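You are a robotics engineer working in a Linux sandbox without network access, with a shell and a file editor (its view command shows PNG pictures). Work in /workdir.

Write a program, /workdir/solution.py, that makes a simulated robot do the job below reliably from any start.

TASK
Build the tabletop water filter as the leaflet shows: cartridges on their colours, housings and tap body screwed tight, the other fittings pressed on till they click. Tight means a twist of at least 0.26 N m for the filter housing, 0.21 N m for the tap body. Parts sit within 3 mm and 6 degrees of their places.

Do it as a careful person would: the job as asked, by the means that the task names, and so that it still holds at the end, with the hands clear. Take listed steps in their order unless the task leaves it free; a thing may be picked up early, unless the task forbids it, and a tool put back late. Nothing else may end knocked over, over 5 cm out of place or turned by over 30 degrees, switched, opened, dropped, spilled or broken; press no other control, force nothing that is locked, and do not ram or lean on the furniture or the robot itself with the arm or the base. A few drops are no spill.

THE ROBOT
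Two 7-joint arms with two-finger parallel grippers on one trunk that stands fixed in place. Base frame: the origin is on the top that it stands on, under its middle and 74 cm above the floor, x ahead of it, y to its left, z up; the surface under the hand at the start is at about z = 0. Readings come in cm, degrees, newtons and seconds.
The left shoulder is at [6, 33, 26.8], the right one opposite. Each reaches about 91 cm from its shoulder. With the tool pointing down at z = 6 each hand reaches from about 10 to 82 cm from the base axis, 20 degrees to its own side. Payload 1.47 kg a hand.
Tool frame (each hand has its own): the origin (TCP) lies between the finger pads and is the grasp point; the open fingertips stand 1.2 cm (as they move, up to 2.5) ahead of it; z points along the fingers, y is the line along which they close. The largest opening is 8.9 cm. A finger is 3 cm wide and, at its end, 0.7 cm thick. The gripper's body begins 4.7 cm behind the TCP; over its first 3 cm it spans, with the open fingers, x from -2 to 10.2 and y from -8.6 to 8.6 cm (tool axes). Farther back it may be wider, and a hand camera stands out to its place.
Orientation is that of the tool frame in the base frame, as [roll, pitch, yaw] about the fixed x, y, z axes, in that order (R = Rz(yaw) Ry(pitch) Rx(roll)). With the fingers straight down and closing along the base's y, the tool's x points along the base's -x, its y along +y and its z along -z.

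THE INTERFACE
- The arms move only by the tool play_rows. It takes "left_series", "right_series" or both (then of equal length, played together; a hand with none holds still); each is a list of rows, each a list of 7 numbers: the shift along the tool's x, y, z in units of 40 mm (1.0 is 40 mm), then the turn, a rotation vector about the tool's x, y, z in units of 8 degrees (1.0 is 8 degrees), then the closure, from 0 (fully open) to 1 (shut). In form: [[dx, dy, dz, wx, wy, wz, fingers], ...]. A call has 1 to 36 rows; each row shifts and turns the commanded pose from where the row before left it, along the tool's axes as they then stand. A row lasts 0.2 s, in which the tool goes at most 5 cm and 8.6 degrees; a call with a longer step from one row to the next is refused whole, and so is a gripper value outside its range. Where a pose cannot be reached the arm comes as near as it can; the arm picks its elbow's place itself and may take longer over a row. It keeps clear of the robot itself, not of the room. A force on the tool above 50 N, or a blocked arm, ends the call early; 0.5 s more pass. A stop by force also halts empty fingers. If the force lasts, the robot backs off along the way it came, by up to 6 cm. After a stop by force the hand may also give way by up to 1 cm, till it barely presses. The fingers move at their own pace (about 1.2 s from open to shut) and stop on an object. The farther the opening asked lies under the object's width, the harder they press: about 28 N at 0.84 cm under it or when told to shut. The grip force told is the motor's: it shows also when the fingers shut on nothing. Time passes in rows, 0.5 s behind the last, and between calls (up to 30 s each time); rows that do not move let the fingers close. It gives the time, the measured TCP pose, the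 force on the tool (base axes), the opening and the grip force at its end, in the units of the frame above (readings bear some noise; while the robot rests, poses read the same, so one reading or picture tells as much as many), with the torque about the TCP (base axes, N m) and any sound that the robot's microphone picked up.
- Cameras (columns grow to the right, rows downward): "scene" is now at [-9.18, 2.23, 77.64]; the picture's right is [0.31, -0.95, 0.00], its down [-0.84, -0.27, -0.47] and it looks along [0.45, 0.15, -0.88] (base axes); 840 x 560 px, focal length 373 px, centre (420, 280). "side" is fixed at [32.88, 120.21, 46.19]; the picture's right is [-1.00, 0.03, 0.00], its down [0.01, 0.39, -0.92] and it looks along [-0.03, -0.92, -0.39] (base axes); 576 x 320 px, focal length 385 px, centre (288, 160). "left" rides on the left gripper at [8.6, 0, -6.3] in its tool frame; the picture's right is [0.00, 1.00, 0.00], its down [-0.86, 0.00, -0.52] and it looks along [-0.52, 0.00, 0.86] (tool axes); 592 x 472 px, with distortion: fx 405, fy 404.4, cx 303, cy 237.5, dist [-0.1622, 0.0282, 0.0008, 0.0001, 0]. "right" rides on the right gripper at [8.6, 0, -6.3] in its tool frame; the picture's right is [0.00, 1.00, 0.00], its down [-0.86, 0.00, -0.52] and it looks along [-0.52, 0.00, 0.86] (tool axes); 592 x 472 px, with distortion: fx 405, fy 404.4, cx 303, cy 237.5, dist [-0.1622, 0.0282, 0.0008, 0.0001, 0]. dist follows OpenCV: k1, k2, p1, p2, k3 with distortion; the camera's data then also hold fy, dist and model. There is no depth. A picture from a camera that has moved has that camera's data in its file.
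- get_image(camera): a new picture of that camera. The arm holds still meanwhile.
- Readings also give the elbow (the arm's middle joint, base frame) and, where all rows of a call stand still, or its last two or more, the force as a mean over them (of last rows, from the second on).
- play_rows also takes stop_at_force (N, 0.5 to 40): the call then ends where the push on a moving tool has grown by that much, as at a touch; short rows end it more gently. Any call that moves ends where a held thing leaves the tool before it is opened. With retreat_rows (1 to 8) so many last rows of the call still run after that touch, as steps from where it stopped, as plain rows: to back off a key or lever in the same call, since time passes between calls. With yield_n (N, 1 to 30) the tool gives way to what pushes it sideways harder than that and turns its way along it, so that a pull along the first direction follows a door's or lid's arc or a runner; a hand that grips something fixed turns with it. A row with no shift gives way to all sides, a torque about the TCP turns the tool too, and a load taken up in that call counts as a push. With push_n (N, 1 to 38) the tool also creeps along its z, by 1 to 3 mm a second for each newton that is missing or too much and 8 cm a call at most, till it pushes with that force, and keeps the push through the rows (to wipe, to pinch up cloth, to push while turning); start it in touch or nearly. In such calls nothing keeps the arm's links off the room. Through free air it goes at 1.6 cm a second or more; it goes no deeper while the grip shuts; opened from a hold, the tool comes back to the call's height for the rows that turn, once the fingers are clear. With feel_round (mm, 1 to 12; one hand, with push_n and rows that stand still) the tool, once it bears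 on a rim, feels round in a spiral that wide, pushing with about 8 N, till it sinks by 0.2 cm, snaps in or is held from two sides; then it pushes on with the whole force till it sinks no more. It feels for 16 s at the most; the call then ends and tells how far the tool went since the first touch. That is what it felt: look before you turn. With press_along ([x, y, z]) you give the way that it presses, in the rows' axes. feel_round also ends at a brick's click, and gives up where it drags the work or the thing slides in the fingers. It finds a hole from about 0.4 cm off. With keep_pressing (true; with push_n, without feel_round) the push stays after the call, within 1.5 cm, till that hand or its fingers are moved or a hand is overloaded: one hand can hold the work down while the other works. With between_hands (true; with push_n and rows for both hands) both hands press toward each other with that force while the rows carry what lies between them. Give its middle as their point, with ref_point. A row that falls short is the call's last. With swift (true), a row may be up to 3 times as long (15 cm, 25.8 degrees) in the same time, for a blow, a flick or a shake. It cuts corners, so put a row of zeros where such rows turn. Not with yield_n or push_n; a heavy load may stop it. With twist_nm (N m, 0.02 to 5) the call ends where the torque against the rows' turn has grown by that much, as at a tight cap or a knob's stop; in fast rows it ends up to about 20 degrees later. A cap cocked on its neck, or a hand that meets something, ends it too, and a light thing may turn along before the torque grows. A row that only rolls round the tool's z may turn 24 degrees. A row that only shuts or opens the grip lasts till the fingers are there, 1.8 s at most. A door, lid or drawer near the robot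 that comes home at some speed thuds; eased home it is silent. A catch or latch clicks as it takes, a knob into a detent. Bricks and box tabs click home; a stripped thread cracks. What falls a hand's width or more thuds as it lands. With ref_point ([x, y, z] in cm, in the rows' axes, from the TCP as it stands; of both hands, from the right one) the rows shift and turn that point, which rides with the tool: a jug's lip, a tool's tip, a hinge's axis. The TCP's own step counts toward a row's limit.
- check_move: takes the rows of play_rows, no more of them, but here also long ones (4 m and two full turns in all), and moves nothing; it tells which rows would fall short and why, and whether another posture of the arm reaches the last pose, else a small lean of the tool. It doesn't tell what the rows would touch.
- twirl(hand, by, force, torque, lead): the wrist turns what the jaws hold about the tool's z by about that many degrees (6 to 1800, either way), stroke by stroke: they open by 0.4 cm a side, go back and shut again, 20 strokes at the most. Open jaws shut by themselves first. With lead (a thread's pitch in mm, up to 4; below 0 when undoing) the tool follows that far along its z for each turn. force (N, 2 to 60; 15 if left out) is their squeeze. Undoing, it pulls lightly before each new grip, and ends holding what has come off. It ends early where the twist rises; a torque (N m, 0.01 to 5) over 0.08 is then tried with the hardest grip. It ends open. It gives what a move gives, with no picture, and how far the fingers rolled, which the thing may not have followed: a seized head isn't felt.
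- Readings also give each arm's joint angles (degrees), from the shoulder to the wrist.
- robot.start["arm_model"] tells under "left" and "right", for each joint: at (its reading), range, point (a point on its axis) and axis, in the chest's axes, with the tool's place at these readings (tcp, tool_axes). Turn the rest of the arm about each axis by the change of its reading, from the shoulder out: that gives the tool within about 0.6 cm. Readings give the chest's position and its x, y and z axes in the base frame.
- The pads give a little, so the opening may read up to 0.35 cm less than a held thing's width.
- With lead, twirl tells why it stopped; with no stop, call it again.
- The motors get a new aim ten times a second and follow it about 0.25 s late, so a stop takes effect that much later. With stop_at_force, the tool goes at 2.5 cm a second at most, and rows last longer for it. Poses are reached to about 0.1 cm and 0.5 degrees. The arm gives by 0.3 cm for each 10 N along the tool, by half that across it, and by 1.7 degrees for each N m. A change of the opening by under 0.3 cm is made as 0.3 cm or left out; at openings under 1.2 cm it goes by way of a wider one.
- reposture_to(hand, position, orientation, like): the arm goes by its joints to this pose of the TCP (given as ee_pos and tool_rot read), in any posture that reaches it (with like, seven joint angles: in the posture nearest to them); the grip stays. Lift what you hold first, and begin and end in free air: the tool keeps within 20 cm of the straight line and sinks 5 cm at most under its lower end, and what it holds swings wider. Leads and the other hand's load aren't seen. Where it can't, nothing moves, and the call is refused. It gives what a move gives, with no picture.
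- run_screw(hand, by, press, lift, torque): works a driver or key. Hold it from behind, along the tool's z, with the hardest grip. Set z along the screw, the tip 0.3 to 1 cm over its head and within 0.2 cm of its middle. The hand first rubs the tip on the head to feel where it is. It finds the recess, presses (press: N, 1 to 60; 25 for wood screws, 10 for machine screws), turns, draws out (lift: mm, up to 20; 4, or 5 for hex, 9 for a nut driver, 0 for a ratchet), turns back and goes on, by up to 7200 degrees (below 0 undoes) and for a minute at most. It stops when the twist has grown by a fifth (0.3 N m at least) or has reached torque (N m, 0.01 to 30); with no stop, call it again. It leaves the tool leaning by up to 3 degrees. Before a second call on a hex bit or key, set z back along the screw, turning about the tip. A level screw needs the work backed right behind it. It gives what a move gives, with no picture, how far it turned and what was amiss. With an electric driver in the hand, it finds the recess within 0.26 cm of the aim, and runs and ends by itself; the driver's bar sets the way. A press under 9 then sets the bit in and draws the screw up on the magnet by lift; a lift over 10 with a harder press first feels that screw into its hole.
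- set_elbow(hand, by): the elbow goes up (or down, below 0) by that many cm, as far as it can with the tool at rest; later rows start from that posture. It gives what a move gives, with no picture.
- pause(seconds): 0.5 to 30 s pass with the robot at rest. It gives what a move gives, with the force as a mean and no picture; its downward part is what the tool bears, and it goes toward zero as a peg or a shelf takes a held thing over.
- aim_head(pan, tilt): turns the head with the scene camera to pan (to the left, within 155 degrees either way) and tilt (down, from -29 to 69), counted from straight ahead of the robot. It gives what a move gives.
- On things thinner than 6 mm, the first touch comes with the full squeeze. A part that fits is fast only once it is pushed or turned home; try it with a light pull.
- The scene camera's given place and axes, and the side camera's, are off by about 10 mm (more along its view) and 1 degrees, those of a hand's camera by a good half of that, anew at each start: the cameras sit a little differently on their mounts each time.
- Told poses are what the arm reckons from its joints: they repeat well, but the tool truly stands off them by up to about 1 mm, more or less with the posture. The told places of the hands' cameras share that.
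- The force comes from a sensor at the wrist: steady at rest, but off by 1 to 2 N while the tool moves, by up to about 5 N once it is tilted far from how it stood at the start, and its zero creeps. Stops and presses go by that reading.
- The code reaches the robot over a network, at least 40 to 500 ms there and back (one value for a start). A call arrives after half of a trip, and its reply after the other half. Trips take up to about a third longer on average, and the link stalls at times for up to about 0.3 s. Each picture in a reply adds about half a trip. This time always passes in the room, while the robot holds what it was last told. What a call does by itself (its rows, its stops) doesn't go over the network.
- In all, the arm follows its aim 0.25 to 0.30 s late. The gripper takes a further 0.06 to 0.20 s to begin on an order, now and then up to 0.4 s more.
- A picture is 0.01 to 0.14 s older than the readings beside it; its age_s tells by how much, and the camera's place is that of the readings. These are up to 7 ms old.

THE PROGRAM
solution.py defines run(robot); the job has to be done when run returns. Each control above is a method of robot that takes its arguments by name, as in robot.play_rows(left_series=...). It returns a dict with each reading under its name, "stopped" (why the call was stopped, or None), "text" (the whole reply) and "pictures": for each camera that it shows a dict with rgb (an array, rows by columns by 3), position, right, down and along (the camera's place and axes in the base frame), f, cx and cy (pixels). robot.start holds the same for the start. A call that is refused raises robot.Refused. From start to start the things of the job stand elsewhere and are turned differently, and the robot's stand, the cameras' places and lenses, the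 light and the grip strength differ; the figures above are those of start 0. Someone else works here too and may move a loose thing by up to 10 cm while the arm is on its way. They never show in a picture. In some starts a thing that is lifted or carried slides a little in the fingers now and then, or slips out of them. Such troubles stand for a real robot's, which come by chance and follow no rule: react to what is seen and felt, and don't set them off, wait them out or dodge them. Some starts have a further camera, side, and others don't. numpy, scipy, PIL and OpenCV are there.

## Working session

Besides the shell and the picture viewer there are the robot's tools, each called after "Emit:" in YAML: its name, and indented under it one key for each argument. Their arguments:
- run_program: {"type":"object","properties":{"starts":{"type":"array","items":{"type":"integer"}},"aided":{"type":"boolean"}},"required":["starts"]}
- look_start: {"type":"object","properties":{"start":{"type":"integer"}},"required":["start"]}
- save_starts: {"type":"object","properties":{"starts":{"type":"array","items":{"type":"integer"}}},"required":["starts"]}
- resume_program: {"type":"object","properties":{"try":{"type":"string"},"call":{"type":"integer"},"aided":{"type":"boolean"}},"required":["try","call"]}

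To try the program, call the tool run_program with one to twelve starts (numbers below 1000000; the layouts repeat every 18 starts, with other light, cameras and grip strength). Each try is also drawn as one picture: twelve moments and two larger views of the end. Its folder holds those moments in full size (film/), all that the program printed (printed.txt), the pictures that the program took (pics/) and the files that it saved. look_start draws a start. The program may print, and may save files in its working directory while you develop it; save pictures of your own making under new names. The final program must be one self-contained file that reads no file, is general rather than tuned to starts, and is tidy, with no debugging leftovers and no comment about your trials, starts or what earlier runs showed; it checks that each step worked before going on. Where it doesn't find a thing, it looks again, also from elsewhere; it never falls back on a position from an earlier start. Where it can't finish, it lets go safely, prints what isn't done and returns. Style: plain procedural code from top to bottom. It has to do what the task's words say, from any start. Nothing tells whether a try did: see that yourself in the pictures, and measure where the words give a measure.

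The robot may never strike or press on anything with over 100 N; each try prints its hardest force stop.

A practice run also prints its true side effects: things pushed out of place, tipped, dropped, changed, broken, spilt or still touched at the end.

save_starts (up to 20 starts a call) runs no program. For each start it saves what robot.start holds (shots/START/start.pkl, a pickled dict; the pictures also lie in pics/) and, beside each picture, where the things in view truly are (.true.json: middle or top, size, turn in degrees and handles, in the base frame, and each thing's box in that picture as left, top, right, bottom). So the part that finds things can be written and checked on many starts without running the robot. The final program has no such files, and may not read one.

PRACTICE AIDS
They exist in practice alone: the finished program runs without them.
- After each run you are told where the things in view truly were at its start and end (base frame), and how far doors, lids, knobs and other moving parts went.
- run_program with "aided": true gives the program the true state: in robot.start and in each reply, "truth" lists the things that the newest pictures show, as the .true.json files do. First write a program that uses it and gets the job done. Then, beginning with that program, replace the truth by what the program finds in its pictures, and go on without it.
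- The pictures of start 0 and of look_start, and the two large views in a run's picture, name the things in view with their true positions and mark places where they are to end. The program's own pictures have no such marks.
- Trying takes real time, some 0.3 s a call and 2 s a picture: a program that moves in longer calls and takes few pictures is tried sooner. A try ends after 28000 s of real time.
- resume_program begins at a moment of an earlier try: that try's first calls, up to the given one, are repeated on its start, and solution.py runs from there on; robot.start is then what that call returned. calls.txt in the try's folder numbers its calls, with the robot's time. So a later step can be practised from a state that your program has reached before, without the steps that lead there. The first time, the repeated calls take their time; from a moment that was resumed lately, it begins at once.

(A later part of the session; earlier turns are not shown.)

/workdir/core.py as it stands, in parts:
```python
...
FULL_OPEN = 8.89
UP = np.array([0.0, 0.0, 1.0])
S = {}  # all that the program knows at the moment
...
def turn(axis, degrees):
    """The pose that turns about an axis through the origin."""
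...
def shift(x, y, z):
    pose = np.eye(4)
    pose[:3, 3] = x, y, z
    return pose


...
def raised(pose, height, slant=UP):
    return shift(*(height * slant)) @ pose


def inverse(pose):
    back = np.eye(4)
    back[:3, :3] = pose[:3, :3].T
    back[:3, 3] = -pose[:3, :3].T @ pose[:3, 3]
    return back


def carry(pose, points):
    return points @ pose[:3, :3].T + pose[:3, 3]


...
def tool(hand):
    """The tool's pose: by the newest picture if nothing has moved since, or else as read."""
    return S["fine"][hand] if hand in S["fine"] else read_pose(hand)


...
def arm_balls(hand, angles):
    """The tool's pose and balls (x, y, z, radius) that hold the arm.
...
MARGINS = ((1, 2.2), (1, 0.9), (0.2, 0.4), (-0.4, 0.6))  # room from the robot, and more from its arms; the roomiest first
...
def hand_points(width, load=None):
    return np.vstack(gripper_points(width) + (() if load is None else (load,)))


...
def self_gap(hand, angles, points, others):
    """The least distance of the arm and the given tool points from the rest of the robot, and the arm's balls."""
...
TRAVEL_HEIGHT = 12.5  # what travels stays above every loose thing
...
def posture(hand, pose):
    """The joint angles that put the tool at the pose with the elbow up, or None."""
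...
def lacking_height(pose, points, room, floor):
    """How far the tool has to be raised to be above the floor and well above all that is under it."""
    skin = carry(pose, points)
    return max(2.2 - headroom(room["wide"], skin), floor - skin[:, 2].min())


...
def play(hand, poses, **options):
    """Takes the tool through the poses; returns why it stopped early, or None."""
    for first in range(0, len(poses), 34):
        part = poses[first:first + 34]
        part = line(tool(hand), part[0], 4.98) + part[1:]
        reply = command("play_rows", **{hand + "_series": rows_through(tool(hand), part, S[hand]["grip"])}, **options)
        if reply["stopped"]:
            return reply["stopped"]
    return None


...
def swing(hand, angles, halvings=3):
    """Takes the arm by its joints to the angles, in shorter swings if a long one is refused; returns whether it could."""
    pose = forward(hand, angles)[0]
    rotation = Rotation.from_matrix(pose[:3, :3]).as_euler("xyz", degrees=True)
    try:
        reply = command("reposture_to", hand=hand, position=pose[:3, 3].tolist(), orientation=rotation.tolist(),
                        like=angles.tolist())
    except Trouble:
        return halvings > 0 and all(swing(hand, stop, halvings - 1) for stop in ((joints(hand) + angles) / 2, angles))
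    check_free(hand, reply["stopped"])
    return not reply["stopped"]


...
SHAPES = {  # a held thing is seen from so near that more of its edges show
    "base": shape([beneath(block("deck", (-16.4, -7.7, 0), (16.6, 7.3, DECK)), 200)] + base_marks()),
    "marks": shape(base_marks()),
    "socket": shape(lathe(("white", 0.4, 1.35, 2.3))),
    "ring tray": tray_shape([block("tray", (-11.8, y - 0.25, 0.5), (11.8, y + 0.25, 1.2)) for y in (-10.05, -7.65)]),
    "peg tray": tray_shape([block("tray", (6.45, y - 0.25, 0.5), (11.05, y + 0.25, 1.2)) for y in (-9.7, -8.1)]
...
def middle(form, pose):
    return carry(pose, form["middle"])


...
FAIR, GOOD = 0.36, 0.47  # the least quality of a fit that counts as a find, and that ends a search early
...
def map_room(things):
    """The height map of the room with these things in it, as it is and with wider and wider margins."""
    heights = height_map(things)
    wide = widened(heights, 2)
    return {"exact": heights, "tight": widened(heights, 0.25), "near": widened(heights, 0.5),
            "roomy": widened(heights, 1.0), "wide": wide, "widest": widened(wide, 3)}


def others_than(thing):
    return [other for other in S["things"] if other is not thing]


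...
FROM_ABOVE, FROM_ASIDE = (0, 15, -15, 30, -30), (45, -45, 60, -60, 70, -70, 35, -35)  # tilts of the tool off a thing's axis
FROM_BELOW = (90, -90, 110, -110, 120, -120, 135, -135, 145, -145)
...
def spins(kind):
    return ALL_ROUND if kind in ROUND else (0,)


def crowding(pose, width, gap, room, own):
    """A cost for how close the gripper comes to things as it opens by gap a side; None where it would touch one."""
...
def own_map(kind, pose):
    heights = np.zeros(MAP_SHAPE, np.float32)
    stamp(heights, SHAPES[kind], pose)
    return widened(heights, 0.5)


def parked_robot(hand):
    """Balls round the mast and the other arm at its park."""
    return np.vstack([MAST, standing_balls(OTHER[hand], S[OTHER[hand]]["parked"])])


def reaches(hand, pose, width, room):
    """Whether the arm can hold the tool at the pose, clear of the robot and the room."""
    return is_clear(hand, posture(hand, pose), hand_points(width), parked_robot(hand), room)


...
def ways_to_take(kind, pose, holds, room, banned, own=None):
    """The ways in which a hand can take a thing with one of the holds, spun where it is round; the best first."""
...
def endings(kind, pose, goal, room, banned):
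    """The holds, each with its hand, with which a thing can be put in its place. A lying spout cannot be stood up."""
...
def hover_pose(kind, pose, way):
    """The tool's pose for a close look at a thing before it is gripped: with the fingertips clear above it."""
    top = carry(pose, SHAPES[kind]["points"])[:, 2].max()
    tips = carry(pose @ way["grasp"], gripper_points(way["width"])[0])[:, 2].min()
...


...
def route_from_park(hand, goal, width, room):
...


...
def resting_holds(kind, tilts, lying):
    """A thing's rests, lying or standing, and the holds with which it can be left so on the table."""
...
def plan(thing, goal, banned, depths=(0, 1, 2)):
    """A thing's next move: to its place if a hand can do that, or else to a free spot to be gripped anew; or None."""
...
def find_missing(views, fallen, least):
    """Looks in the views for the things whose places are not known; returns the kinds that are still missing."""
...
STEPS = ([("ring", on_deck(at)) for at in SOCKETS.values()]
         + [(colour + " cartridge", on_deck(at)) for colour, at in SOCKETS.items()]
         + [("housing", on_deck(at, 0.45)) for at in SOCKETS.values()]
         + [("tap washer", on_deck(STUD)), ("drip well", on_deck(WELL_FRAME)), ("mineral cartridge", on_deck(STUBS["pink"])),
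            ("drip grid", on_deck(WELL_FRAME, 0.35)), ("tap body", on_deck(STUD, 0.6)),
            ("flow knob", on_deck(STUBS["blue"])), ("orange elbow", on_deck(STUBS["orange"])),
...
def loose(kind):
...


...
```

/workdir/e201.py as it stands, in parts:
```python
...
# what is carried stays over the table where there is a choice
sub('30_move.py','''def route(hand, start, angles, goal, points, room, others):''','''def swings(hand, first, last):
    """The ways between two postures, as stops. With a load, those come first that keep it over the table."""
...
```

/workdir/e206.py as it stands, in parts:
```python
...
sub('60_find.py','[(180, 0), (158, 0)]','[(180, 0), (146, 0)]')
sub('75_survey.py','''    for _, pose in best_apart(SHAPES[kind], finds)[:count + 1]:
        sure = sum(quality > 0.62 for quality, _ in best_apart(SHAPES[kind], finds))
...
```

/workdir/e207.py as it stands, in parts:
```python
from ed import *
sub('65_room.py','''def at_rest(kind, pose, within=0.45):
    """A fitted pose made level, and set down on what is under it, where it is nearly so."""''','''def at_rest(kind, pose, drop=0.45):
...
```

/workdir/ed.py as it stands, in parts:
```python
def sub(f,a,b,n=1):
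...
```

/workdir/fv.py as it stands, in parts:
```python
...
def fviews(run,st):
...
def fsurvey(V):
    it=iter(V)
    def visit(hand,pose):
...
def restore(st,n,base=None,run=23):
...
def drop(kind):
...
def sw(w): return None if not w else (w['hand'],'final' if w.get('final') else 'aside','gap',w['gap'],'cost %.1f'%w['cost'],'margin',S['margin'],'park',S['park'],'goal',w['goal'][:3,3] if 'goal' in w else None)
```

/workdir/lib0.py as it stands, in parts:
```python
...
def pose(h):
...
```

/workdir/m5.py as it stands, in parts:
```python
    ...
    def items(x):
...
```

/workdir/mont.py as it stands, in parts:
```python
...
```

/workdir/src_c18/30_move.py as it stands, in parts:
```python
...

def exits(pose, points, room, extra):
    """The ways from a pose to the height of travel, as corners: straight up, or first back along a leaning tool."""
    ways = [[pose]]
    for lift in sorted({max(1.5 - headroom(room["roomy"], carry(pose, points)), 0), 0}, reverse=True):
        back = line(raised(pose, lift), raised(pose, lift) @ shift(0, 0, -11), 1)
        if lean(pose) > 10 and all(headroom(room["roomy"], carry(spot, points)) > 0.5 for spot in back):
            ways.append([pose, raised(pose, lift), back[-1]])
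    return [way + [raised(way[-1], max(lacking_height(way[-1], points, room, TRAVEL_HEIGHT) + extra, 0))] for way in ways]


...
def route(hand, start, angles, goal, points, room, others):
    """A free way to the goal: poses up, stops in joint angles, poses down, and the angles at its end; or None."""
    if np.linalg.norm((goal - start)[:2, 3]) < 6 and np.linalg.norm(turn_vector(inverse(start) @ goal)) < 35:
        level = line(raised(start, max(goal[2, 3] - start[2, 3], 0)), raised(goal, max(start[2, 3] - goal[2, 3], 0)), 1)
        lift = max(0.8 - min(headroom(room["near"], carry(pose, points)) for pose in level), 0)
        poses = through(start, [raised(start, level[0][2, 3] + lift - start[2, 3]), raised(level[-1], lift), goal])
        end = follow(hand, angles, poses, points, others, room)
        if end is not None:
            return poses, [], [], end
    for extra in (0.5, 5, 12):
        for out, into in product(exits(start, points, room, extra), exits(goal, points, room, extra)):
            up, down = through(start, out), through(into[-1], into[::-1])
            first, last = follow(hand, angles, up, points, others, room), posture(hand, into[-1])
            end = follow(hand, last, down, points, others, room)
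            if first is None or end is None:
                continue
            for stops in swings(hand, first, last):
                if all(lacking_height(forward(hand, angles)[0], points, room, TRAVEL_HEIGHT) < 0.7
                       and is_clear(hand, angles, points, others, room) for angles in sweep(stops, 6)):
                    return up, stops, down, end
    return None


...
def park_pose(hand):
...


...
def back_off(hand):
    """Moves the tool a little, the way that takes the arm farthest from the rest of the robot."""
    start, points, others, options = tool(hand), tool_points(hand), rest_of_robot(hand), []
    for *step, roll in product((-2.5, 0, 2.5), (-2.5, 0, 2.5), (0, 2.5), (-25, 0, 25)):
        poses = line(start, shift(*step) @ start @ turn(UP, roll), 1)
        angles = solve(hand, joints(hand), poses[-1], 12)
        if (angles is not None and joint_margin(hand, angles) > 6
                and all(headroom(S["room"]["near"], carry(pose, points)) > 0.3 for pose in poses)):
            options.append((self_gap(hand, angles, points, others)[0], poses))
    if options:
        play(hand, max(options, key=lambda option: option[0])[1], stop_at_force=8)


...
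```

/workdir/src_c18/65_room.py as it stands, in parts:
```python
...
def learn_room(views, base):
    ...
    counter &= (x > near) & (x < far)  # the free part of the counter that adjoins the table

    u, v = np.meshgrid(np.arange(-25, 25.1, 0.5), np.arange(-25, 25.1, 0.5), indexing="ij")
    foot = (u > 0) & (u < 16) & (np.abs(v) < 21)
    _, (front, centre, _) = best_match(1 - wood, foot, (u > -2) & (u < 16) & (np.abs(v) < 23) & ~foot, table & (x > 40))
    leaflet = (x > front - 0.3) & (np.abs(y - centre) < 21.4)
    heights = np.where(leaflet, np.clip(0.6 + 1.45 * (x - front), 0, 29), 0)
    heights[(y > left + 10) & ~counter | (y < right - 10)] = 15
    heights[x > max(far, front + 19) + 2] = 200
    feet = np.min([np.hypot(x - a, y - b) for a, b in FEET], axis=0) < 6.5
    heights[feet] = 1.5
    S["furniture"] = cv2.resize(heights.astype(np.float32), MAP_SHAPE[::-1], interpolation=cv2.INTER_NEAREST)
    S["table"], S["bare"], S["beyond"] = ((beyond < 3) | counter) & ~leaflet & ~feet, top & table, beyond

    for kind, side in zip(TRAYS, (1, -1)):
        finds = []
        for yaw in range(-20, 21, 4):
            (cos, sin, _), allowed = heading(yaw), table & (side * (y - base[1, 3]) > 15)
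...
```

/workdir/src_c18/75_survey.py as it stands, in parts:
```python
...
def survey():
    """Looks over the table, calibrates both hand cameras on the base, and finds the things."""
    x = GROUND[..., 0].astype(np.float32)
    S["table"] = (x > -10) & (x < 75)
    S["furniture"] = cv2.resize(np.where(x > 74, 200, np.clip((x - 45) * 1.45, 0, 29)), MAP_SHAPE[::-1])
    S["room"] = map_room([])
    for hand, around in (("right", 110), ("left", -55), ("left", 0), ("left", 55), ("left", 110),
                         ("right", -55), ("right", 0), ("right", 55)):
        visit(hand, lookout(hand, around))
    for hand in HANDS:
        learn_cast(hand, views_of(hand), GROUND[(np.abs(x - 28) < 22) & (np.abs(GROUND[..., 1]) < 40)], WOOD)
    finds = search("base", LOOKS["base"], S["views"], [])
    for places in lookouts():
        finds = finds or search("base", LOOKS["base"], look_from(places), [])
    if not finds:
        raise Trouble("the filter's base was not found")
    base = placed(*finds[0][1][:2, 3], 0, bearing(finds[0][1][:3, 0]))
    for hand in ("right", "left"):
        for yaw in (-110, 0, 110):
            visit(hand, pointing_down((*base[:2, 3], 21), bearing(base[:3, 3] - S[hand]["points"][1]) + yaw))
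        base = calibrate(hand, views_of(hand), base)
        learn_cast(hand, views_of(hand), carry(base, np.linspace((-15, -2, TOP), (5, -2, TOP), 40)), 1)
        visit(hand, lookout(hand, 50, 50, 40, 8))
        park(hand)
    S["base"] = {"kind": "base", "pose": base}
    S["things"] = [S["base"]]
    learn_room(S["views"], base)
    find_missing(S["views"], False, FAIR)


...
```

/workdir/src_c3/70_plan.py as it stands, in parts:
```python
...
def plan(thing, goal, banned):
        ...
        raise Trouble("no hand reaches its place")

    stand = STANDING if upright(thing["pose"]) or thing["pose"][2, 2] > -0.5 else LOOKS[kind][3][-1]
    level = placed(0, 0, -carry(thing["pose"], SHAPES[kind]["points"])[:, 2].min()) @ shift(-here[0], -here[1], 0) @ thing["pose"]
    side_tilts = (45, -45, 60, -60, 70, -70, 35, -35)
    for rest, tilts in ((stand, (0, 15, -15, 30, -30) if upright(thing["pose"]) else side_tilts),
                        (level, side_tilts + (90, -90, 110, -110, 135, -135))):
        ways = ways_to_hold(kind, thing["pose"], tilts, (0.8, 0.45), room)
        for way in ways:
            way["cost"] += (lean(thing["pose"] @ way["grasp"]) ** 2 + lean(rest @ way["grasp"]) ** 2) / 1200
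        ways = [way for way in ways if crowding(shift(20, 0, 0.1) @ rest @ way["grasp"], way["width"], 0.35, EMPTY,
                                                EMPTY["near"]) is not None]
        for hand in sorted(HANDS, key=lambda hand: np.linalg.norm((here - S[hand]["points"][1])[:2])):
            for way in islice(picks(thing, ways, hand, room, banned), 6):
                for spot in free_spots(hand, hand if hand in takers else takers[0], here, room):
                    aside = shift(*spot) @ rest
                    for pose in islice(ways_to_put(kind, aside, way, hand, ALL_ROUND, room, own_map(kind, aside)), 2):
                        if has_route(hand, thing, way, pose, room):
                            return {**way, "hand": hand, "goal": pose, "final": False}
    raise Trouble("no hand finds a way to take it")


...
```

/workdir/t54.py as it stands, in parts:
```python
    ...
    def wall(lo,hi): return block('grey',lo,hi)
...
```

```bash
cd /workdir; P=runs/025_start400/pics; Q=runs/025_start401/pics; python3 mont.py v/a.jpg 3 0.8 $P/269_left.png $P/273_left.png $P/281_left.png $Q/184_left.png $Q/189_left.png $Q/222_left.png; cat src/20_arm.py | sed -n 1,161p; cat dv.py | head -30
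```

```text
# ---------------------------------------------------------------- the robot's shape

def read_pose(hand):
    pose = shift(*S["reading"][hand + "_ee_pos"])
    pose[:3, :3] = Rotation.from_euler("xyz", S["reading"][hand + "_tool_rot"], degrees=True).as_matrix()
    return pose


def tool(hand):
    """The tool's pose: by the newest picture if nothing has moved since, or else as read."""
    return S["fine"][hand] if hand in S["fine"] else read_pose(hand)


def joints(hand):
    return np.array(S["reading"][hand + "_joint angles"], float)


def opening(hand):
    return S["reading"][hand + "_opening"]


def felt(hand):
    """The force and the torque on the tool, beyond what was read when it was last tared."""
    return np.r_[S["reading"][hand + "_contact_force"], S["reading"][hand + "_torque"]] - S[hand]["zero"]


def tare(hand):
    S[hand]["zero"] = S[hand]["zero"] + felt(hand)


def fingertip(width):
    """How far the fingertips stand ahead of the TCP at this opening."""
    return np.sqrt(5.5 ** 2 - (width / 2 - 0.9) ** 2) - 3.0


def learn_arms(start):
    for hand in HANDS:
        model = start["arm_model"][hand]
        chest = np.array(start["chest position"], float)
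        axes = np.array(model["axis"], float)
        axes /= np.linalg.norm(axes, axis=1)[:, None]
        rest = shift(*(model["tcp"] + chest))
        rest[:3, :3] = Rotation.from_matrix(np.array(model["tool_axes"]).T).as_matrix()
        cross = np.array([[[0, -z, y], [z, 0, -x], [-y, x, 0]] for x, y, z in axes])
        S[hand] = {"at": np.array(model["at"]), "range": np.array(model["range"]), "rest": rest,
                   "points": np.array(model["point"]) + chest, "axes": axes, "cross": cross,
                   "grip": FULL_OPEN, "load": None, "zero": np.zeros(6), "mount": MOUNT, "bias": np.eye(4),
                   "finger margin": 90, "white": np.ones(3, np.float32)}
    S["margin"] = MARGINS[0]
    choose_park(PARKS[0])


def forward(hand, angles):
    """The tool's pose and each joint's point and axis at these joint angles."""
    arm = S[hand]
    change = np.radians(angles - arm["at"])[:, None, None]
    turns = np.eye(3) + np.sin(change) * arm["cross"] + (1 - np.cos(change)) * (arm["cross"] @ arm["cross"])
    steps = np.zeros((7, 4, 4))
    steps[:, :3, :3], steps[:, 3, 3] = turns, 1
    steps[:, :3, 3] = arm["points"] - np.einsum("nij,nj->ni", turns, arm["points"])
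    for k in range(1, 7):
        steps[k] = steps[k - 1] @ steps[k]
    points = np.einsum("nij,nj->ni", steps[:, :3, :3], arm["points"]) + steps[:, :3, 3]
    return steps[6] @ arm["rest"], points, np.einsum("nij,nj->ni", steps[:, :3, :3], arm["axes"])


def solve(hand, angles, goal, rounds=6):
    """The joint angles nearest to the given ones that reach the goal, or None."""
    for _ in range(rounds):
        pose, points, axes = forward(hand, angles)
        miss = np.r_[(goal[:3, 3] - pose[:3, 3]) / 30, np.radians(turn_vector(goal @ inverse(pose)))]
        size = np.linalg.norm(miss)
        if size < 0.004:
            return angles
        arms = (pose[:3, 3] - points) / 30
        sweep = axes[:, [1, 2, 0]] * arms[:, [2, 0, 1]] - axes[:, [2, 0, 1]] * arms[:, [1, 2, 0]]
        jacobian = np.hstack([sweep, axes])
        step = jacobian @ np.linalg.solve(jacobian.T @ jacobian + 5e-4 * np.eye(6), miss)
        angles = angles + np.degrees(step * min(1, 0.5 / np.abs(step).max()))
    return None


def joint_margin(hand, angles):
    low, high = S[hand]["range"].T
    return min((angles - low).min(), (high - angles).min())


def arm_balls(hand, angles):
    """The tool's pose and balls (x, y, z, radius) that hold the arm.

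    There are 5 for the column, 4 for the shoulder, 7 to the elbow, 9 to the flange and 4 for the wrist's bulges.
    """
    pose, points, axes = forward(hand, angles)
    shoulder, elbow, wrist = points[1], points[3], points[4]
    upper = (points[2] - shoulder) / np.linalg.norm(points[2] - shoulder)
    fore = axes[4] * np.sign(axes[4] @ (wrist - elbow))
    bulge = -SIDE[hand] * axes[1]
    balls = [(shoulder - UP * 20.8, 7.5), (shoulder - (1.5, 0, 20.3), 7.3), (shoulder - UP * 14.5, 6.7),
             (shoulder - UP * 9.5, 6.7), (shoulder - UP * 4.5, 6.9), (shoulder, 5.8),
             (shoulder + 7 * bulge, 6.0), (shoulder + 8 * bulge + 7 * upper, 5.5),
             (shoulder + 6 * bulge + 13 * upper, 5.5)]
    balls += [(shoulder + k * upper, 5.5) for k in (12, 18, 24)]
    balls += [(elbow + k * axes[3], 5.5) for k in (-5, 0, 5)] + [(wrist - 30 * fore, 5.5)]
    balls += [(wrist - k * fore, 5.0) for k in (24, 18, 12, 6, 0)]
    outward, knuckle = SIDE[hand] * axes[5], (wrist + pose[:3, 3] - 24.7 * pose[:3, 2]) / 2
    balls += [(knuckle, 5.0)] + [(pose[:3, 3] - k * pose[:3, 2], 4.4) for k in (25, 20, 15)]
    balls += [(wrist + 4.5 * outward, 4.8), (wrist + 4.5 * outward - 7 * fore, 4.5), (wrist - 3.5 * outward, 4.8),
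              (knuckle - 2 * outward + 3 * pose[:3, 2], 4.4)]
    return pose, np.array([[*centre, radius] for centre, radius in balls])


MARGINS = ((1, 2.2), (1, 0.9), (0.2, 0.4), (-0.4, 0.6))  # room from the robot, and more from its arms; the roomiest first
LAST_MARGIN = (-1.2, 0.4)  # for a planned way that the arms' real postures have narrowed
MAST = np.array([[0, 0, 2, 6.8], [0, 0, 6, 6.5], [0, 0, 10, 6.0], [5, 0, 10.5, 3.5]]
                + [[-0.15 * k, 0, 11 + k, 3.5] for k in range(5, 66, 5)], float)


@lru_cache(maxsize=200)
def gripper_points(width):
    """Points on the gripper's skin in the tool frame: those of the fingers, and those of the rest."""
    tip, half = fingertip(width), width / 2
    fingers = [(x, side * (half + out), tip - back)
               for back, thick in ((0, 0.7), (0.8, 1.45), (1.7, 1.45), (2.6, 1.45), (3.5, 1.45), (4.4, 1.45))
               for x in (-1.5, -0.75, 0, 0.75, 1.5) for out in (0, thick) for side in (-1, 1)]
    swing = np.radians(54.15) - np.arcsin((half - 0.9) / 5.5)
    heel, knee = np.array([half + 1.45, tip - 4.4]), np.array([3.5 + 5.3 * np.cos(swing), 5.3 * np.sin(swing) - 8.95])
    rest = [(x, side * y, z) for part in np.linspace(1 / 6, 1, 6) for y, z in [heel + part * (knee - heel)]
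            for x in np.array([-1, 0, 1]) * (1.5 if part < 0.7 else 0.9) for side in (-1, 1)]
    rest += [(x, y, -5.0) for x in (-1.8, 0, 1.8) for y in np.linspace(-5.2, 5.2, 7)]
    for z, wide, long in ((-7.7, 2.4, 5.4), (-9.5, 3.3, 5.2), (-12, 3.9, 4.6)):
        rest += [(wide * np.cos(a), long * np.sin(a), z) for a in np.radians(np.arange(0, 360, 22.5))]
    rest += [(x, y, z) for x, z in ((6.9, -5.9), (9.0, -4.65), (10.3, -6.7), (8.2, -8.0), (-5.5, -10.5), (-5.5, -14.5))
             for y in (-1.4, 0, 1.4)]
    rest += [(10.2, -1.7, -8.2), (10.2, 1.7, -8.2), (6.5, 0, -9.5), (5.0, 0, -11.0)]
    return np.array(fingers, float), np.array(rest, float)


def hand_points(width, load=None):
    return np.vstack(gripper_points(width) + (() if load is None else (load,)))


def standing_balls(hand, angles):
    """Balls round an arm that stands still, with its gripper."""
    pose, balls = arm_balls(hand, angles)
    spots = np.array([(0, 0, -9, 5), (0, 5, -5, 4), (0, -5, -5, 4), (0, 4, 0, 2.5), (0, -4, 0, 2.5), (9, 0, -7, 3)], float)
    moving = np.vstack([balls[5:-4], np.c_[carry(pose, spots[:, :3]), spots[:, 3]]])
    return np.vstack([balls[:5], moving + (0, 0, 0, S["margin"][1])])


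def self_gap(hand, angles, points, others):
    """The least distance of the arm and the given tool points from the rest of the robot, and the arm's balls."""
    pose, balls = arm_balls(hand, angles)
    skin = carry(pose, points)
    fixed = np.vstack([others, balls[:5], balls[5:12] + (0, 0, 0, 0.7 * S["margin"][1])])
    gap = (np.linalg.norm(skin[:, None] - fixed[:, :3], axis=2) - fixed[:, 3]).min()
    for moving, still in ((balls[9:-4], others), (balls[19:-4], balls[:9])):
        apart = np.linalg.norm(moving[:, None, :3] - still[:, :3], axis=2) - moving[:, 3:] - still[:, 3]
        gap = min(gap, apart.min())
    return gap, balls

# dev helpers on top of core
from core import *
import core,lg,pickle,time
from mont import mont
np.set_printoptions(precision=2,suppress=True,linewidth=170)
def setup(L):
    S.clear(); S.update(reading=L[0][2],views=[],fine={}); learn_arms(L[0][2]); V=[]
    for h,p,r,t in lg.pics(L):
        if h in HANDS: S['reading']=r; v=make_view(h,p); v['truth']=t; V.append(v)
    S['views']=V; return V
def overlay(view,things,size=480,margin=25,gamma=.8,crop=True,text=None):
    Q=[project(view,before(view,p),outline(view,f,before(view,p),500)[0]) for f,p in things]; Q=np.vstack(Q+[np.zeros((0,2))])
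    if crop and len(Q): lo=np.maximum(Q.min(0)-margin,0).astype(int); hi=np.minimum(Q.max(0)+margin,(WIDTH,HEIGHT)).astype(int)
    else: lo,hi=np.array([0,0]),np.array([WIDTH,HEIGHT])
    zoom=size/max(hi-lo)
    im=cv2.resize((255*(view['image'][lo[1]:hi[1],lo[0]:hi[0],::-1]/255.)**gamma).astype(np.uint8),None,fx=zoom,fy=zoom,interpolation=cv2.INTER_CUBIC)
    for q in Q: cv2.circle(im,tuple(np.round(((q-lo+.5)*zoom-.5)*8).astype(int)),5,(0,255,0),-1,cv2.LINE_AA,3)
    im=cv2.rotate(im,cv2.ROTATE_180)
    if text: cv2.putText(im,text,(3,14),0,.5,(0,255,255),1,cv2.LINE_AA)
    return im
def tbase(L):
    t=[t for t in L[0][2]['truth'] if t['name']=='filter base'][0]; return placed(*t['centre'][:2],0,t['yaw'])
def six(p): return np.r_[p[:3,3],turn_vector(p)]
def setup6(st):
    L=lg.load(6,st); V=setup(L); b,c=pickle.load(open('/workdir/c6.pkl','rb'))[st]
    for h in HANDS: S[h].update(c[h])
    S['things']=[{'kind':'base','pose':b}]; return L,V,b
def mapimg(H,scale=12):
    im=cv2.applyColorMap(np.clip(np.sqrt(np.maximum(H,0)/scale)*255,0,255).astype(np.uint8),cv2.COLORMAP_TURBO)
    return np.ascontiguousarray(im[160:560,200:860][::-1,::-1])
```

View /workdir/v/a.jpg

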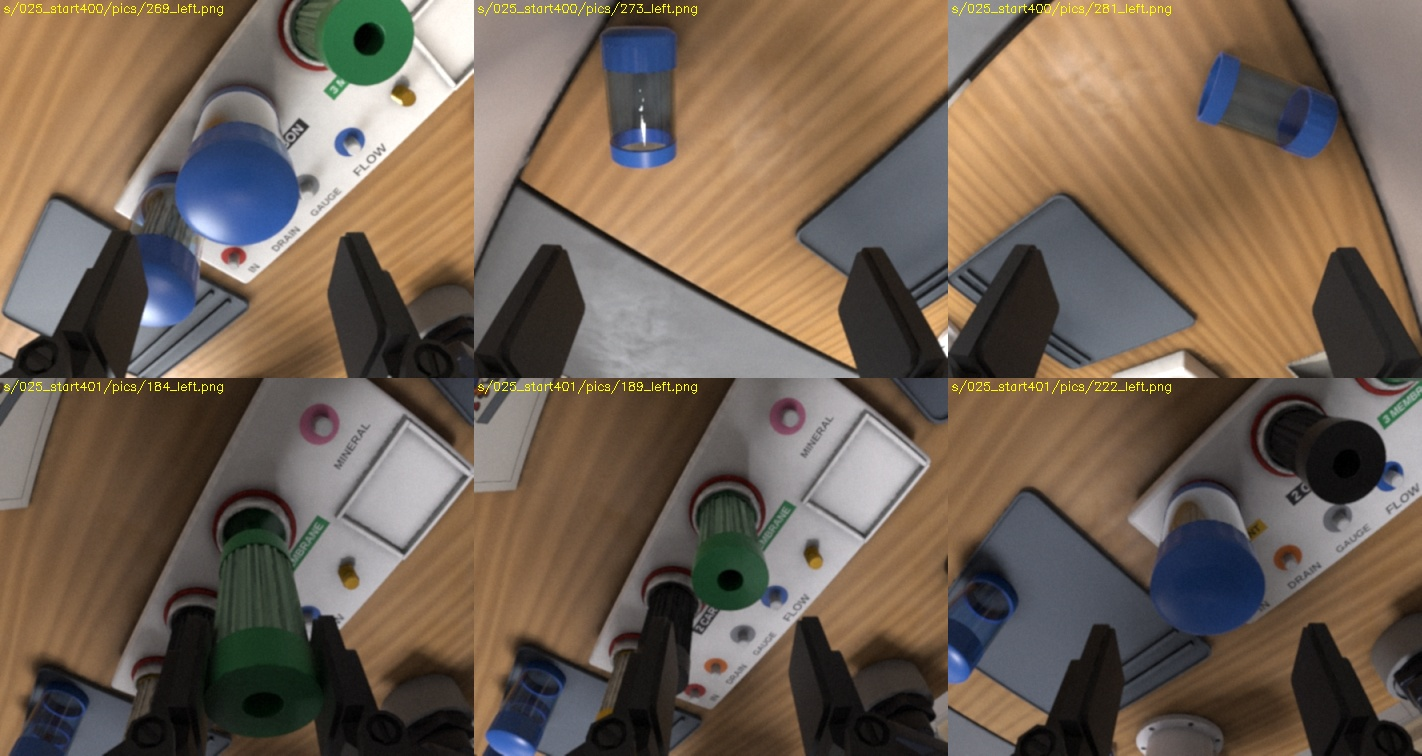

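```bash
cd /workdir; cat > t131.py <<'E'
from fv import *
import time
V=restore(400,8,run=25); drop('housing')
S['views']=[V[273],V[281]]
print(find_missing([V[273],V[281]],True,GOOD)); 
th=loose('housing')[0]; print(th['pose'], middle(SHAPES['housing'],th['pose']))
pickle.dump(th,open('p400.pkl','wb'))
kind='housing'; room=map_room(others_than(th)); pose=th['pose']; goal=S['base']['pose']@STEPS[8][1]
S['deadline']=np.inf
for S['margin'] in MARGINS[:1]:
    ends=endings(kind,pose,goal,room,[]); print('ends',len(ends))
    rests,holds=resting_holds(kind,FROM_ASIDE+FROM_BELOW,True)
    own=own_map(kind,pose); n=m=0
    for h in holds:
        for sp in spins(kind):
            at=pose@turn(UP,sp)@h['grasp']
            if crowding(at,h['width'],0.5,room,own) is not None:
                n+=1; m+=reaches('left',at,6.6,room)
    print('free',n,'reach',m)
    W=list(islice(ways_to_take(kind,pose,holds,room,[]),8)); print(len(W))
    for w in W:
        at=pose@w['grasp']; hp=hover_pose(kind,pose,w)
        print(w['hand'],'%.1f'%w['cost'],at[:3,3],at[:3,2],'camx',at[:3,0],w['slant'],bool(route_from_park(w['hand'],hp,7.2,room)),'maxx',carry(hp,hand_points(7.2))[:,0].max())
for n in (273,281):
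    p=V[n]['told']; print(n,carry(p,hand_points(FULL_OPEN))[:,0].max(), lacking_height(p,hand_points(FULL_OPEN),room,TRAVEL_HEIGHT))
    a=posture('left',p); b=arm_balls('left',a)[1]; print(b[12:,0].max())
E
timeout 100 python3 t131.py
```

```text
['housing']
Traceback (most recent call last):
  File "/workdir/t131.py", line 6, in <module>
    th=loose('housing')[0]; print(th['pose'], middle(SHAPES['housing'],th['pose']))
       ~~~~~~~~~~~~~~~~^^^
IndexError: list index out of range
```

```bash
cd /workdir; cat > t130.py <<'E'
from fv import *
V=fviews(25,400); fsurvey(V)
pickle.dump({k:v for k,v in S.items() if k not in ('views','reading','room','robot')},open('s400.pkl','wb'))
E
python3 t130.py; sed -i 's/^print(find_missing(\[V\[273\],V\[281\]\],True,GOOD)); /VV=fviews.__globals__; print([(q,middle(SHAPES["housing"],p)) for q,p in find_fallen("housing",[V[273],V[281]],1)]); print(find_missing([V[273],V[281]],True,0.2))/' t131.py; timeout 100 python3 t131.py; sed -n '/^def make_view/,/^def /p;/^def look(/,/^def /p' src/50_see.py
```

```text
[(np.float64(0.5530100930009866), array([68.24, 34.82,  2.77])), (np.float64(0.5051273091403631), array([68.24, 34.82,  2.76]))]
[]
[[ 0.    0.8   0.6  65.18]
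 [-0.    0.6  -0.8  38.89]
 [-1.    0.    0.    2.8 ]
 [ 0.    0.    0.    1.  ]] [68.24 34.82  2.8 ]
ends 4
free 198 reach 179
8
left 7.9 [65.33 38.68  3.34] [ 0.21 -0.27 -0.94] camx [ 0.56 -0.75  0.34] [0. 0. 1.] True maxx 71.10419487193512
left 8.1 [66.16 37.43  3.34] [ 0.34 -0.18 -0.93] camx [ 0.52 -0.79  0.34] [0. 0. 1.] True maxx 71.24465179963195
left 8.8 [65.33 38.68  3.34] [ 0.21 -0.27 -0.94] camx [-0.56  0.75 -0.34] [0. 0. 1.] True maxx 71.10419487193512
left 9.1 [66.16 37.43  3.34] [ 0.34 -0.18 -0.93] camx [-0.52  0.79 -0.34] [0. 0. 1.] True maxx 71.24465179963195
left 9.2 [67.15 36.09  3.41] [ 0.42 -0.31 -0.85] camx [ 0.45 -0.74  0.49] [0. 0. 1.] True maxx 72.21522614280507
left 10.1 [67.15 36.09  3.41] [ 0.42 -0.31 -0.85] camx [-0.45  0.74 -0.49] [0. 0. 1.] True maxx 72.21522614280507
left 10.2 [66.82 36.71  3.27] [ 0.49 -0.65 -0.57] camx [ 0.34 -0.46  0.82] [0. 0. 1.] True maxx 71.85980846786639
left 10.2 [65.76 38.12  3.39] [ 0.42 -0.57 -0.71] camx [ 0.42 -0.57  0.71] [0. 0. 1.] True maxx 70.85708386179876
273 70.62302262503611 -8.118433060030792
62.85672470367079
281 70.3683985350403 -8.201506597859815
62.735094092305644
def make_view(hand, picture):
    lens = np.array([[picture["f"], 0, picture["cx"]], [0, picture["fy"], picture["cy"]], [0, 0, 1]])
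    pinhole = np.array([[picture["f"], 0, WIDTH / 2], [0, picture["f"], HEIGHT / 2], [0, 0, 1]])
    x, y = cv2.initUndistortRectifyMap(lens, np.array(picture["dist"]), None, pinhole, (WIDTH, HEIGHT), cv2.CV_32FC1)
    rows, columns = picture["rgb"].shape[:2]
    image = cv2.GaussianBlur(cv2.remap(picture["rgb"], x, y, cv2.INTER_CUBIC, borderMode=cv2.BORDER_REPLICATE), (0, 0), 0.6)
    eye = shift(*picture["position"])
    eye[:3, :3] = Rotation.from_matrix(np.array([picture["right"], picture["down"], picture["along"]]).T).as_matrix()
    return {"hand": hand, "told": eye @ inverse(MOUNT), "read": read_pose(hand), "opening": opening(hand),
            "focal": picture["f"], "image": image, "filled": (x > 3) & (x < columns - 4) & (y > 3) & (y < rows - 4)}


def look(hand):
def look(hand):
    view = make_view(hand, S["robot"].get_image(camera=hand)["pictures"][hand])
    S["views"] = S["views"][-19:] + [view]
    S["fine"][hand] = tool_of(view)
    return view


def tool_of(view):
```

```bash
cd /workdir; cat > e210.py <<'E'
from ed import *
sub('30_move.py','''def exits(pose, points, room, extra):
    """The ways from a pose to the height of travel, as corners: straight up, or first back along a leaning tool."""''',
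'''def wall_gap(pose, points):
    return S["wall"] - carry(pose, points)[:, 0].max()


def exits(pose, points, room, extra, inward=0):
    """The ways to the height of travel and there inward, as corners: straight up, or first back along a leaning tool."""''')
sub('30_move.py','''    return [way + [raised(way[-1], max(lacking_height(way[-1], points, room, TRAVEL_HEIGHT) + extra, 0))] for way in ways]
''','''    for way in ways:
        lacking = lacking_height(shift(-inward, 0, 0) @ way[-1], points, room, TRAVEL_HEIGHT)
        top = raised(way[-1], max(lacking + extra, 0))
        way += [top, shift(-inward, 0, 0) @ top]
    return ways
''')
sub('30_move.py','''    for extra in (0.5, 5, 12):
        for out, into in product(exits(start, points, room, extra), exits(goal, points, room, extra)):''',
'''    inward = max(2.6 - wall_gap(start, points), 0)
    for extra in (0.5, 5, 12):
        for out, into in product(exits(start, points, room, extra, inward), exits(goal, points, room, extra)):''')
sub('30_move.py','''the way that takes the arm farthest from the rest of the robot."""''','''the way that takes the arm farthest from the rest of the robot and from the wall."""''')
sub('30_move.py','''options.append((self_gap(hand, angles, points, others)[0], poses))''','''options.append((min(self_gap(hand, angles, points, others)[0], wall_gap(poses[-1], points) - 3), poses))''')
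sub('65_room.py','''    heights[x > max(far, front + 19) + 2] = 200
''','''    S["wall"] = max(far, front + 19) + 2
    heights[x > S["wall"]] = 200
''')
sub('75_survey.py','''    S["table"] = (x > -10) & (x < 75)
    S["furniture"] = cv2.resize(np.where(x > 74, 200,''','''    S["table"], S["wall"] = (x > -10) & (x < 75), 74
    S["furniture"] = cv2.resize(np.where(x > S["wall"], 200,''')
E
python3 e210.py && python3 build.py x/plain.py; grep -n "GOOD.*=\|FAIR.*=" src/*.py | head -3
cat > t132.py <<'E'
from fv import *
import time
V=restore(400,8,run=25); drop('housing'); S['wall']=72.75
th=pickle.load(open('p400.pkl','rb')); S['things'].append(th); goal=S['base']['pose']@STEPS[8][1]
S['room']=map_room(S['things'])
for n in (273,281):
  for dx in (0,1,1.8):
    p=shift(dx,0,0)@V[n]['told']; S['margin']=MARGINS[0]
    r=route('left',p,posture('left',p),park_pose('left'),hand_points(FULL_OPEN),S['room'],parked_robot('left'))
    print(n,dx,r is not None and [q[:3,3].round(1).tolist() for q in r[0]])
for k in range(3):
    t=time.time(); w=plan(th,goal,[]); print(sw(w),time.time()-t)
    if not w or w['final']: break
    at=th['pose']@w['grasp']; print(at[:3,3],at[:3,2],at[:3,0])
    load=hand_points(w['width'],carry(inverse(w['grasp']),SHAPES['housing']['points'][::3]))
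    print([[c[:3,3].round(1).tolist() for c in way] for way in exits(at,load,map_room(others_than(th)),0.5,max(2.6-wall_gap(at,load),0))])
    th['pose']=w['goal']
E
timeout 120 python3 t132.py; Q=runs/025_start401/pics; python3 mont.py v/a.jpg 4 0.65 $Q/151_left.png $Q/155_left.png $Q/163_left.png $Q/165_left.png $Q/170_left.png $Q/174_left.png $Q/177_left.png $Q/000_scene.png
```

```text
src/60_find.py:42:FAIR, GOOD = 0.36, 0.47  # the least quality of a fit that counts as a find, and that ends a search early
273 0 [[62.4, 32.1, 21.8]]
273 1 [[62.4, 32.1, 21.8]]
273 1.8 [[62.4, 32.1, 21.8]]
281 0 [[62.5, 38.2, 21.9]]
281 1 [[62.5, 38.2, 21.9]]
281 1.8 [[62.5, 38.2, 21.9]]
('left', 'aside', 'gap', 0.8, 'cost 10.7', 'margin', (1, 2.2), 'park', 115, 'goal', array([31.15, 22.75,  3.3 ])) 2.259308338165283
[65.33 38.68  3.34] [ 0.21 -0.27 -0.94] [ 0.56 -0.75  0.34]
[[[65.3, 38.7, 3.3], [65.3, 38.7, 16.3], [62.3, 38.7, 16.3]], [[65.3, 38.7, 3.3], [65.3, 38.7, 204.5], [63.1, 41.7, 214.8], [63.1, 41.7, 214.8], [60.0, 41.7, 214.8]]]
('left', 'aside', 'gap', 0.8, 'cost 13.0', 'margin', (1, 2.2), 'park', 115, 'goal', array([18.25,  4.75,  0.  ])) 1.1432287693023682
[32.38 29.72  3.92] [-0.09 -0.49 -0.87] [ 0.15  0.85 -0.5 ]
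[[[32.4, 29.7, 3.9], [32.4, 29.7, 16.4], [32.4, 29.7, 16.4]], [[32.4, 29.7, 3.9], [32.4, 29.7, 5.4], [33.3, 35.1, 14.9], [33.3, 35.1, 16.4], [33.3, 35.1, 16.4]], [[32.4, 29.7, 3.9], [32.4, 29.7, 3.9], [33.3, 35.1, 13.4], [33.3, 35.1, 16.4], [33.3, 35.1, 16.4]]]
('left', 'final', 'gap', 0.8, 'cost 4.2', 'margin', (1, 2.2), 'park', 115, 'goal', array([ 37.5 , -13.46,   4.05])) 0.3785867691040039
```

View /workdir/v/a.jpg

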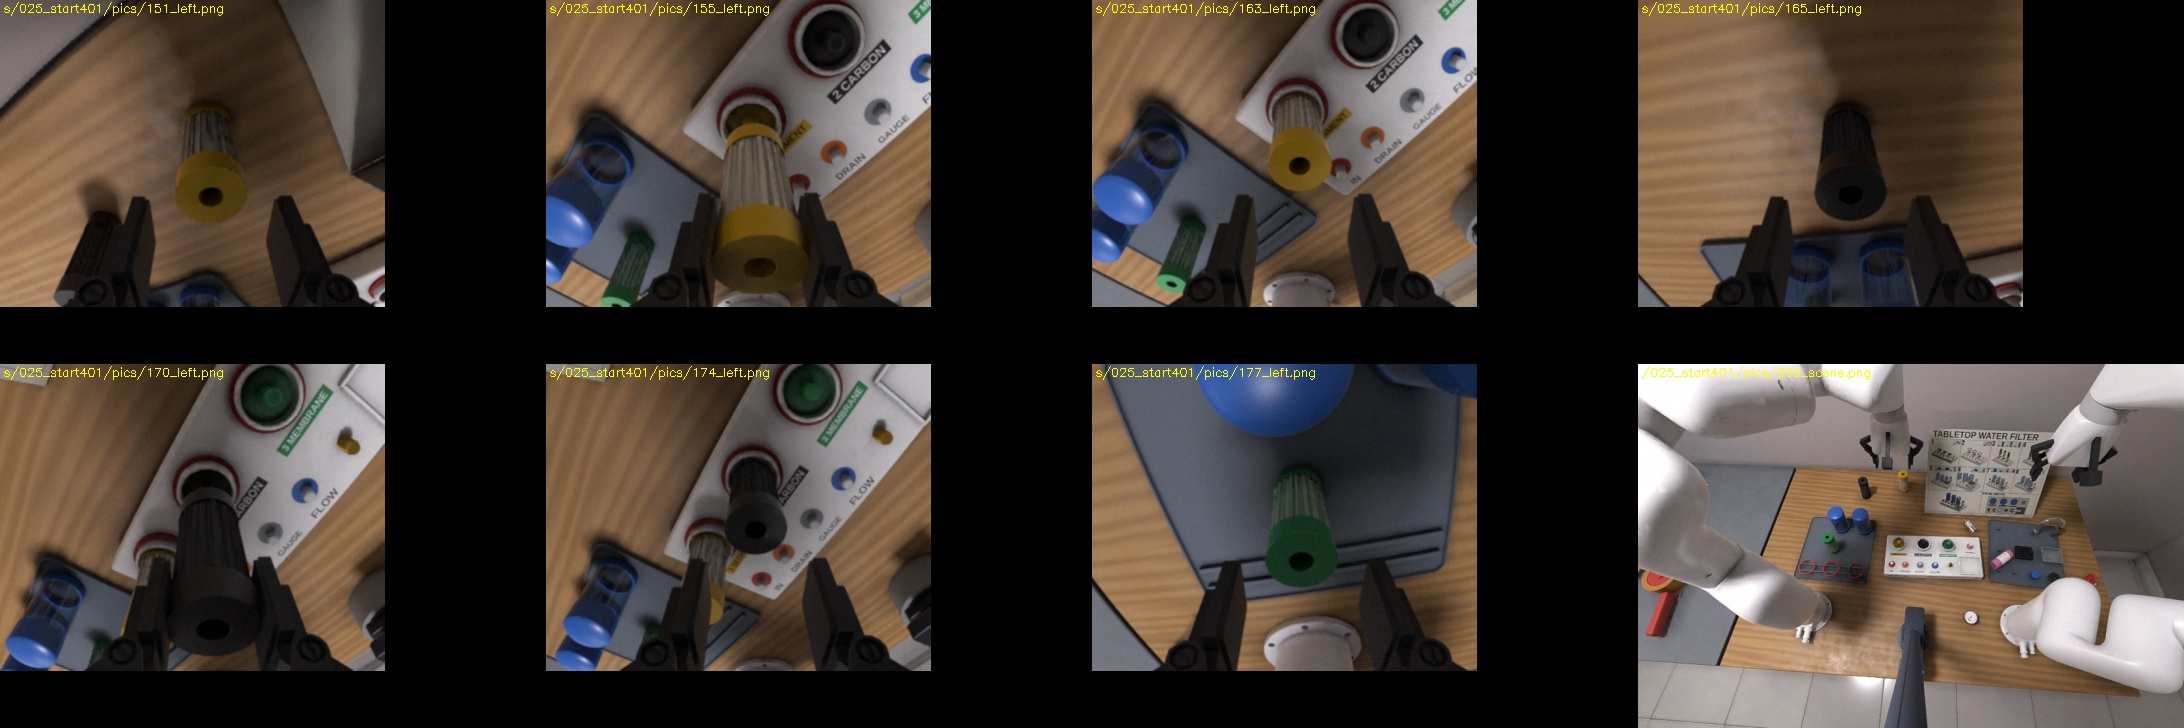

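```bash
cd /workdir; Q=runs/025_start401/pics; F=$(ls $Q | grep png | sort -n | awk -F_ '$1>222 && $1<330' | head -16); echo $F; python3 mont.py v/a.jpg 4 0.6 $(for f in $F; do echo $Q/$f; done); awk '{print $1,$2,$4}' runs/025_start401/calls.txt | sed -n 187,290p | tr '\n' ';' | sed 's/play_rows/p/g; s/reposture_to/R/g; s/get_image/I/g'; for f in $F; do python3 -c "
import json;p=json.load(open('$Q/${f%.png}.json'));print('$f',[round(x,1) for x in p['position']],[round(x,2) for x in p['along']])"; done
```

```text
227_left.png 235_left.png 248_right.png 250_right.png 252_right.png 254_right.png 258_right.png 261_right.png 282_right.png 288_left.png 294_left.png 297_left.png 318_left.png 324_right.png 329_right.png
187 400.8 I;188 404.3 R;189 406.4 R;190 407.8 p;191 408.0 I;192 412.4 p;193 414.7 p;194 422.3 p;195 424.0 p;196 424.9 p;197 428.0 p;198 428.2 I;199 431.4 p;200 432.5 p;201 433.7 p;202 435.4 p;203 437.9 R;204 441.0 R;205 444.4 R;206 446.8 R;207 449.4 R;208 450.5 p;209 451.5 p;210 451.7 I;211 456.1 p;212 456.3 I;213 460.1 p;214 460.3 I;215 464.7 p;216 464.9 I;217 468.5 p;218 470.6 p;219 473.5 p;220 473.7 I;221 478.6 p;222 478.8 I;223 481.6 p;224 486.0 p;225 487.7 p;226 493.0 p;227 496.7 p;228 498.5 p;229 503.8 p;230 507.4 p;231 509.0 p;232 514.3 p;233 521.8 p;234 523.4 p;235 528.6 p;236 532.0 p;237 533.1 p;238 534.3 p;239 535.5 p;240 537.4 p;241 537.6 I;242 540.7 R;243 543.8 R;244 546.0 R;245 548.9 R;246 550.0 p;247 550.2 I;248 553.8 p;249 555.9 p;250 557.9 p;251 559.8 R;252 561.1 p;253 561.4 I;254 566.2 p;255 566.4 I;256 569.0 p;257 573.9 p;258 575.7 p;259 580.9 p;260 584.6 p;261 586.4 p;262 591.7 p;263 595.3 p;264 597.1 p;265 602.1 p;266 609.7 p;267 611.3 p;268 616.3 p;269 619.4 p;270 620.6 p;271 621.8 p;272 623.1 p;273 624.3 p;274 625.6 p;275 625.9 I;276 629.9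 R;277 632.5 R;278 634.9 R;279 637.1 p;280 637.3 I;281 640.5 p;282 642.6 p;283 650.2 p;284 651.5 p;285 651.8 I;286 655.2 p;287 656.3 p;288 657.5 p;289 657.8 I;290 659.5 p;227_left.png [0.9, 56.5, 10.8] [0.6, -0.64, -0.48]
235_left.png [44.6, 9.3, 20.2] [-0.24, -0.42, -0.87]
248_right.png [49.6, 14.3, 20.2] [-0.33, -0.39, -0.86]
250_right.png [51.0, -2.7, 28.4] [-0.28, 0.43, -0.86]
252_right.png [52.6, 17.1, 28.3] [-0.35, -0.38, -0.86]
254_right.png [44.2, 14.6, 20.2] [-0.33, -0.4, -0.86]
258_right.png [36.1, 5.1, 30.7] [-0.32, -0.4, -0.86]
261_right.png [35.9, 5.2, 22.6] [-0.31, -0.4, -0.86]
282_right.png [36.2, 5.1, 26.5] [-0.32, -0.39, -0.86]
288_left.png [48.6, 24.5, 20.6] [-0.5, 0.1, -0.86]
294_left.png [35.4, -17.3, 30.5] [-0.27, 0.44, -0.86]
297_left.png [35.5, -17.3, 22.3] [-0.28, 0.44, -0.85]
318_left.png [35.4, -17.5, 26.5] [-0.26, 0.44, -0.86]
324_right.png [27.7, -53.3, 12.3] [-0.4, 0.52, -0.75]
329_right.png [15.5, -6.5, 14.9] [0.58, -0.31, -0.75]
```

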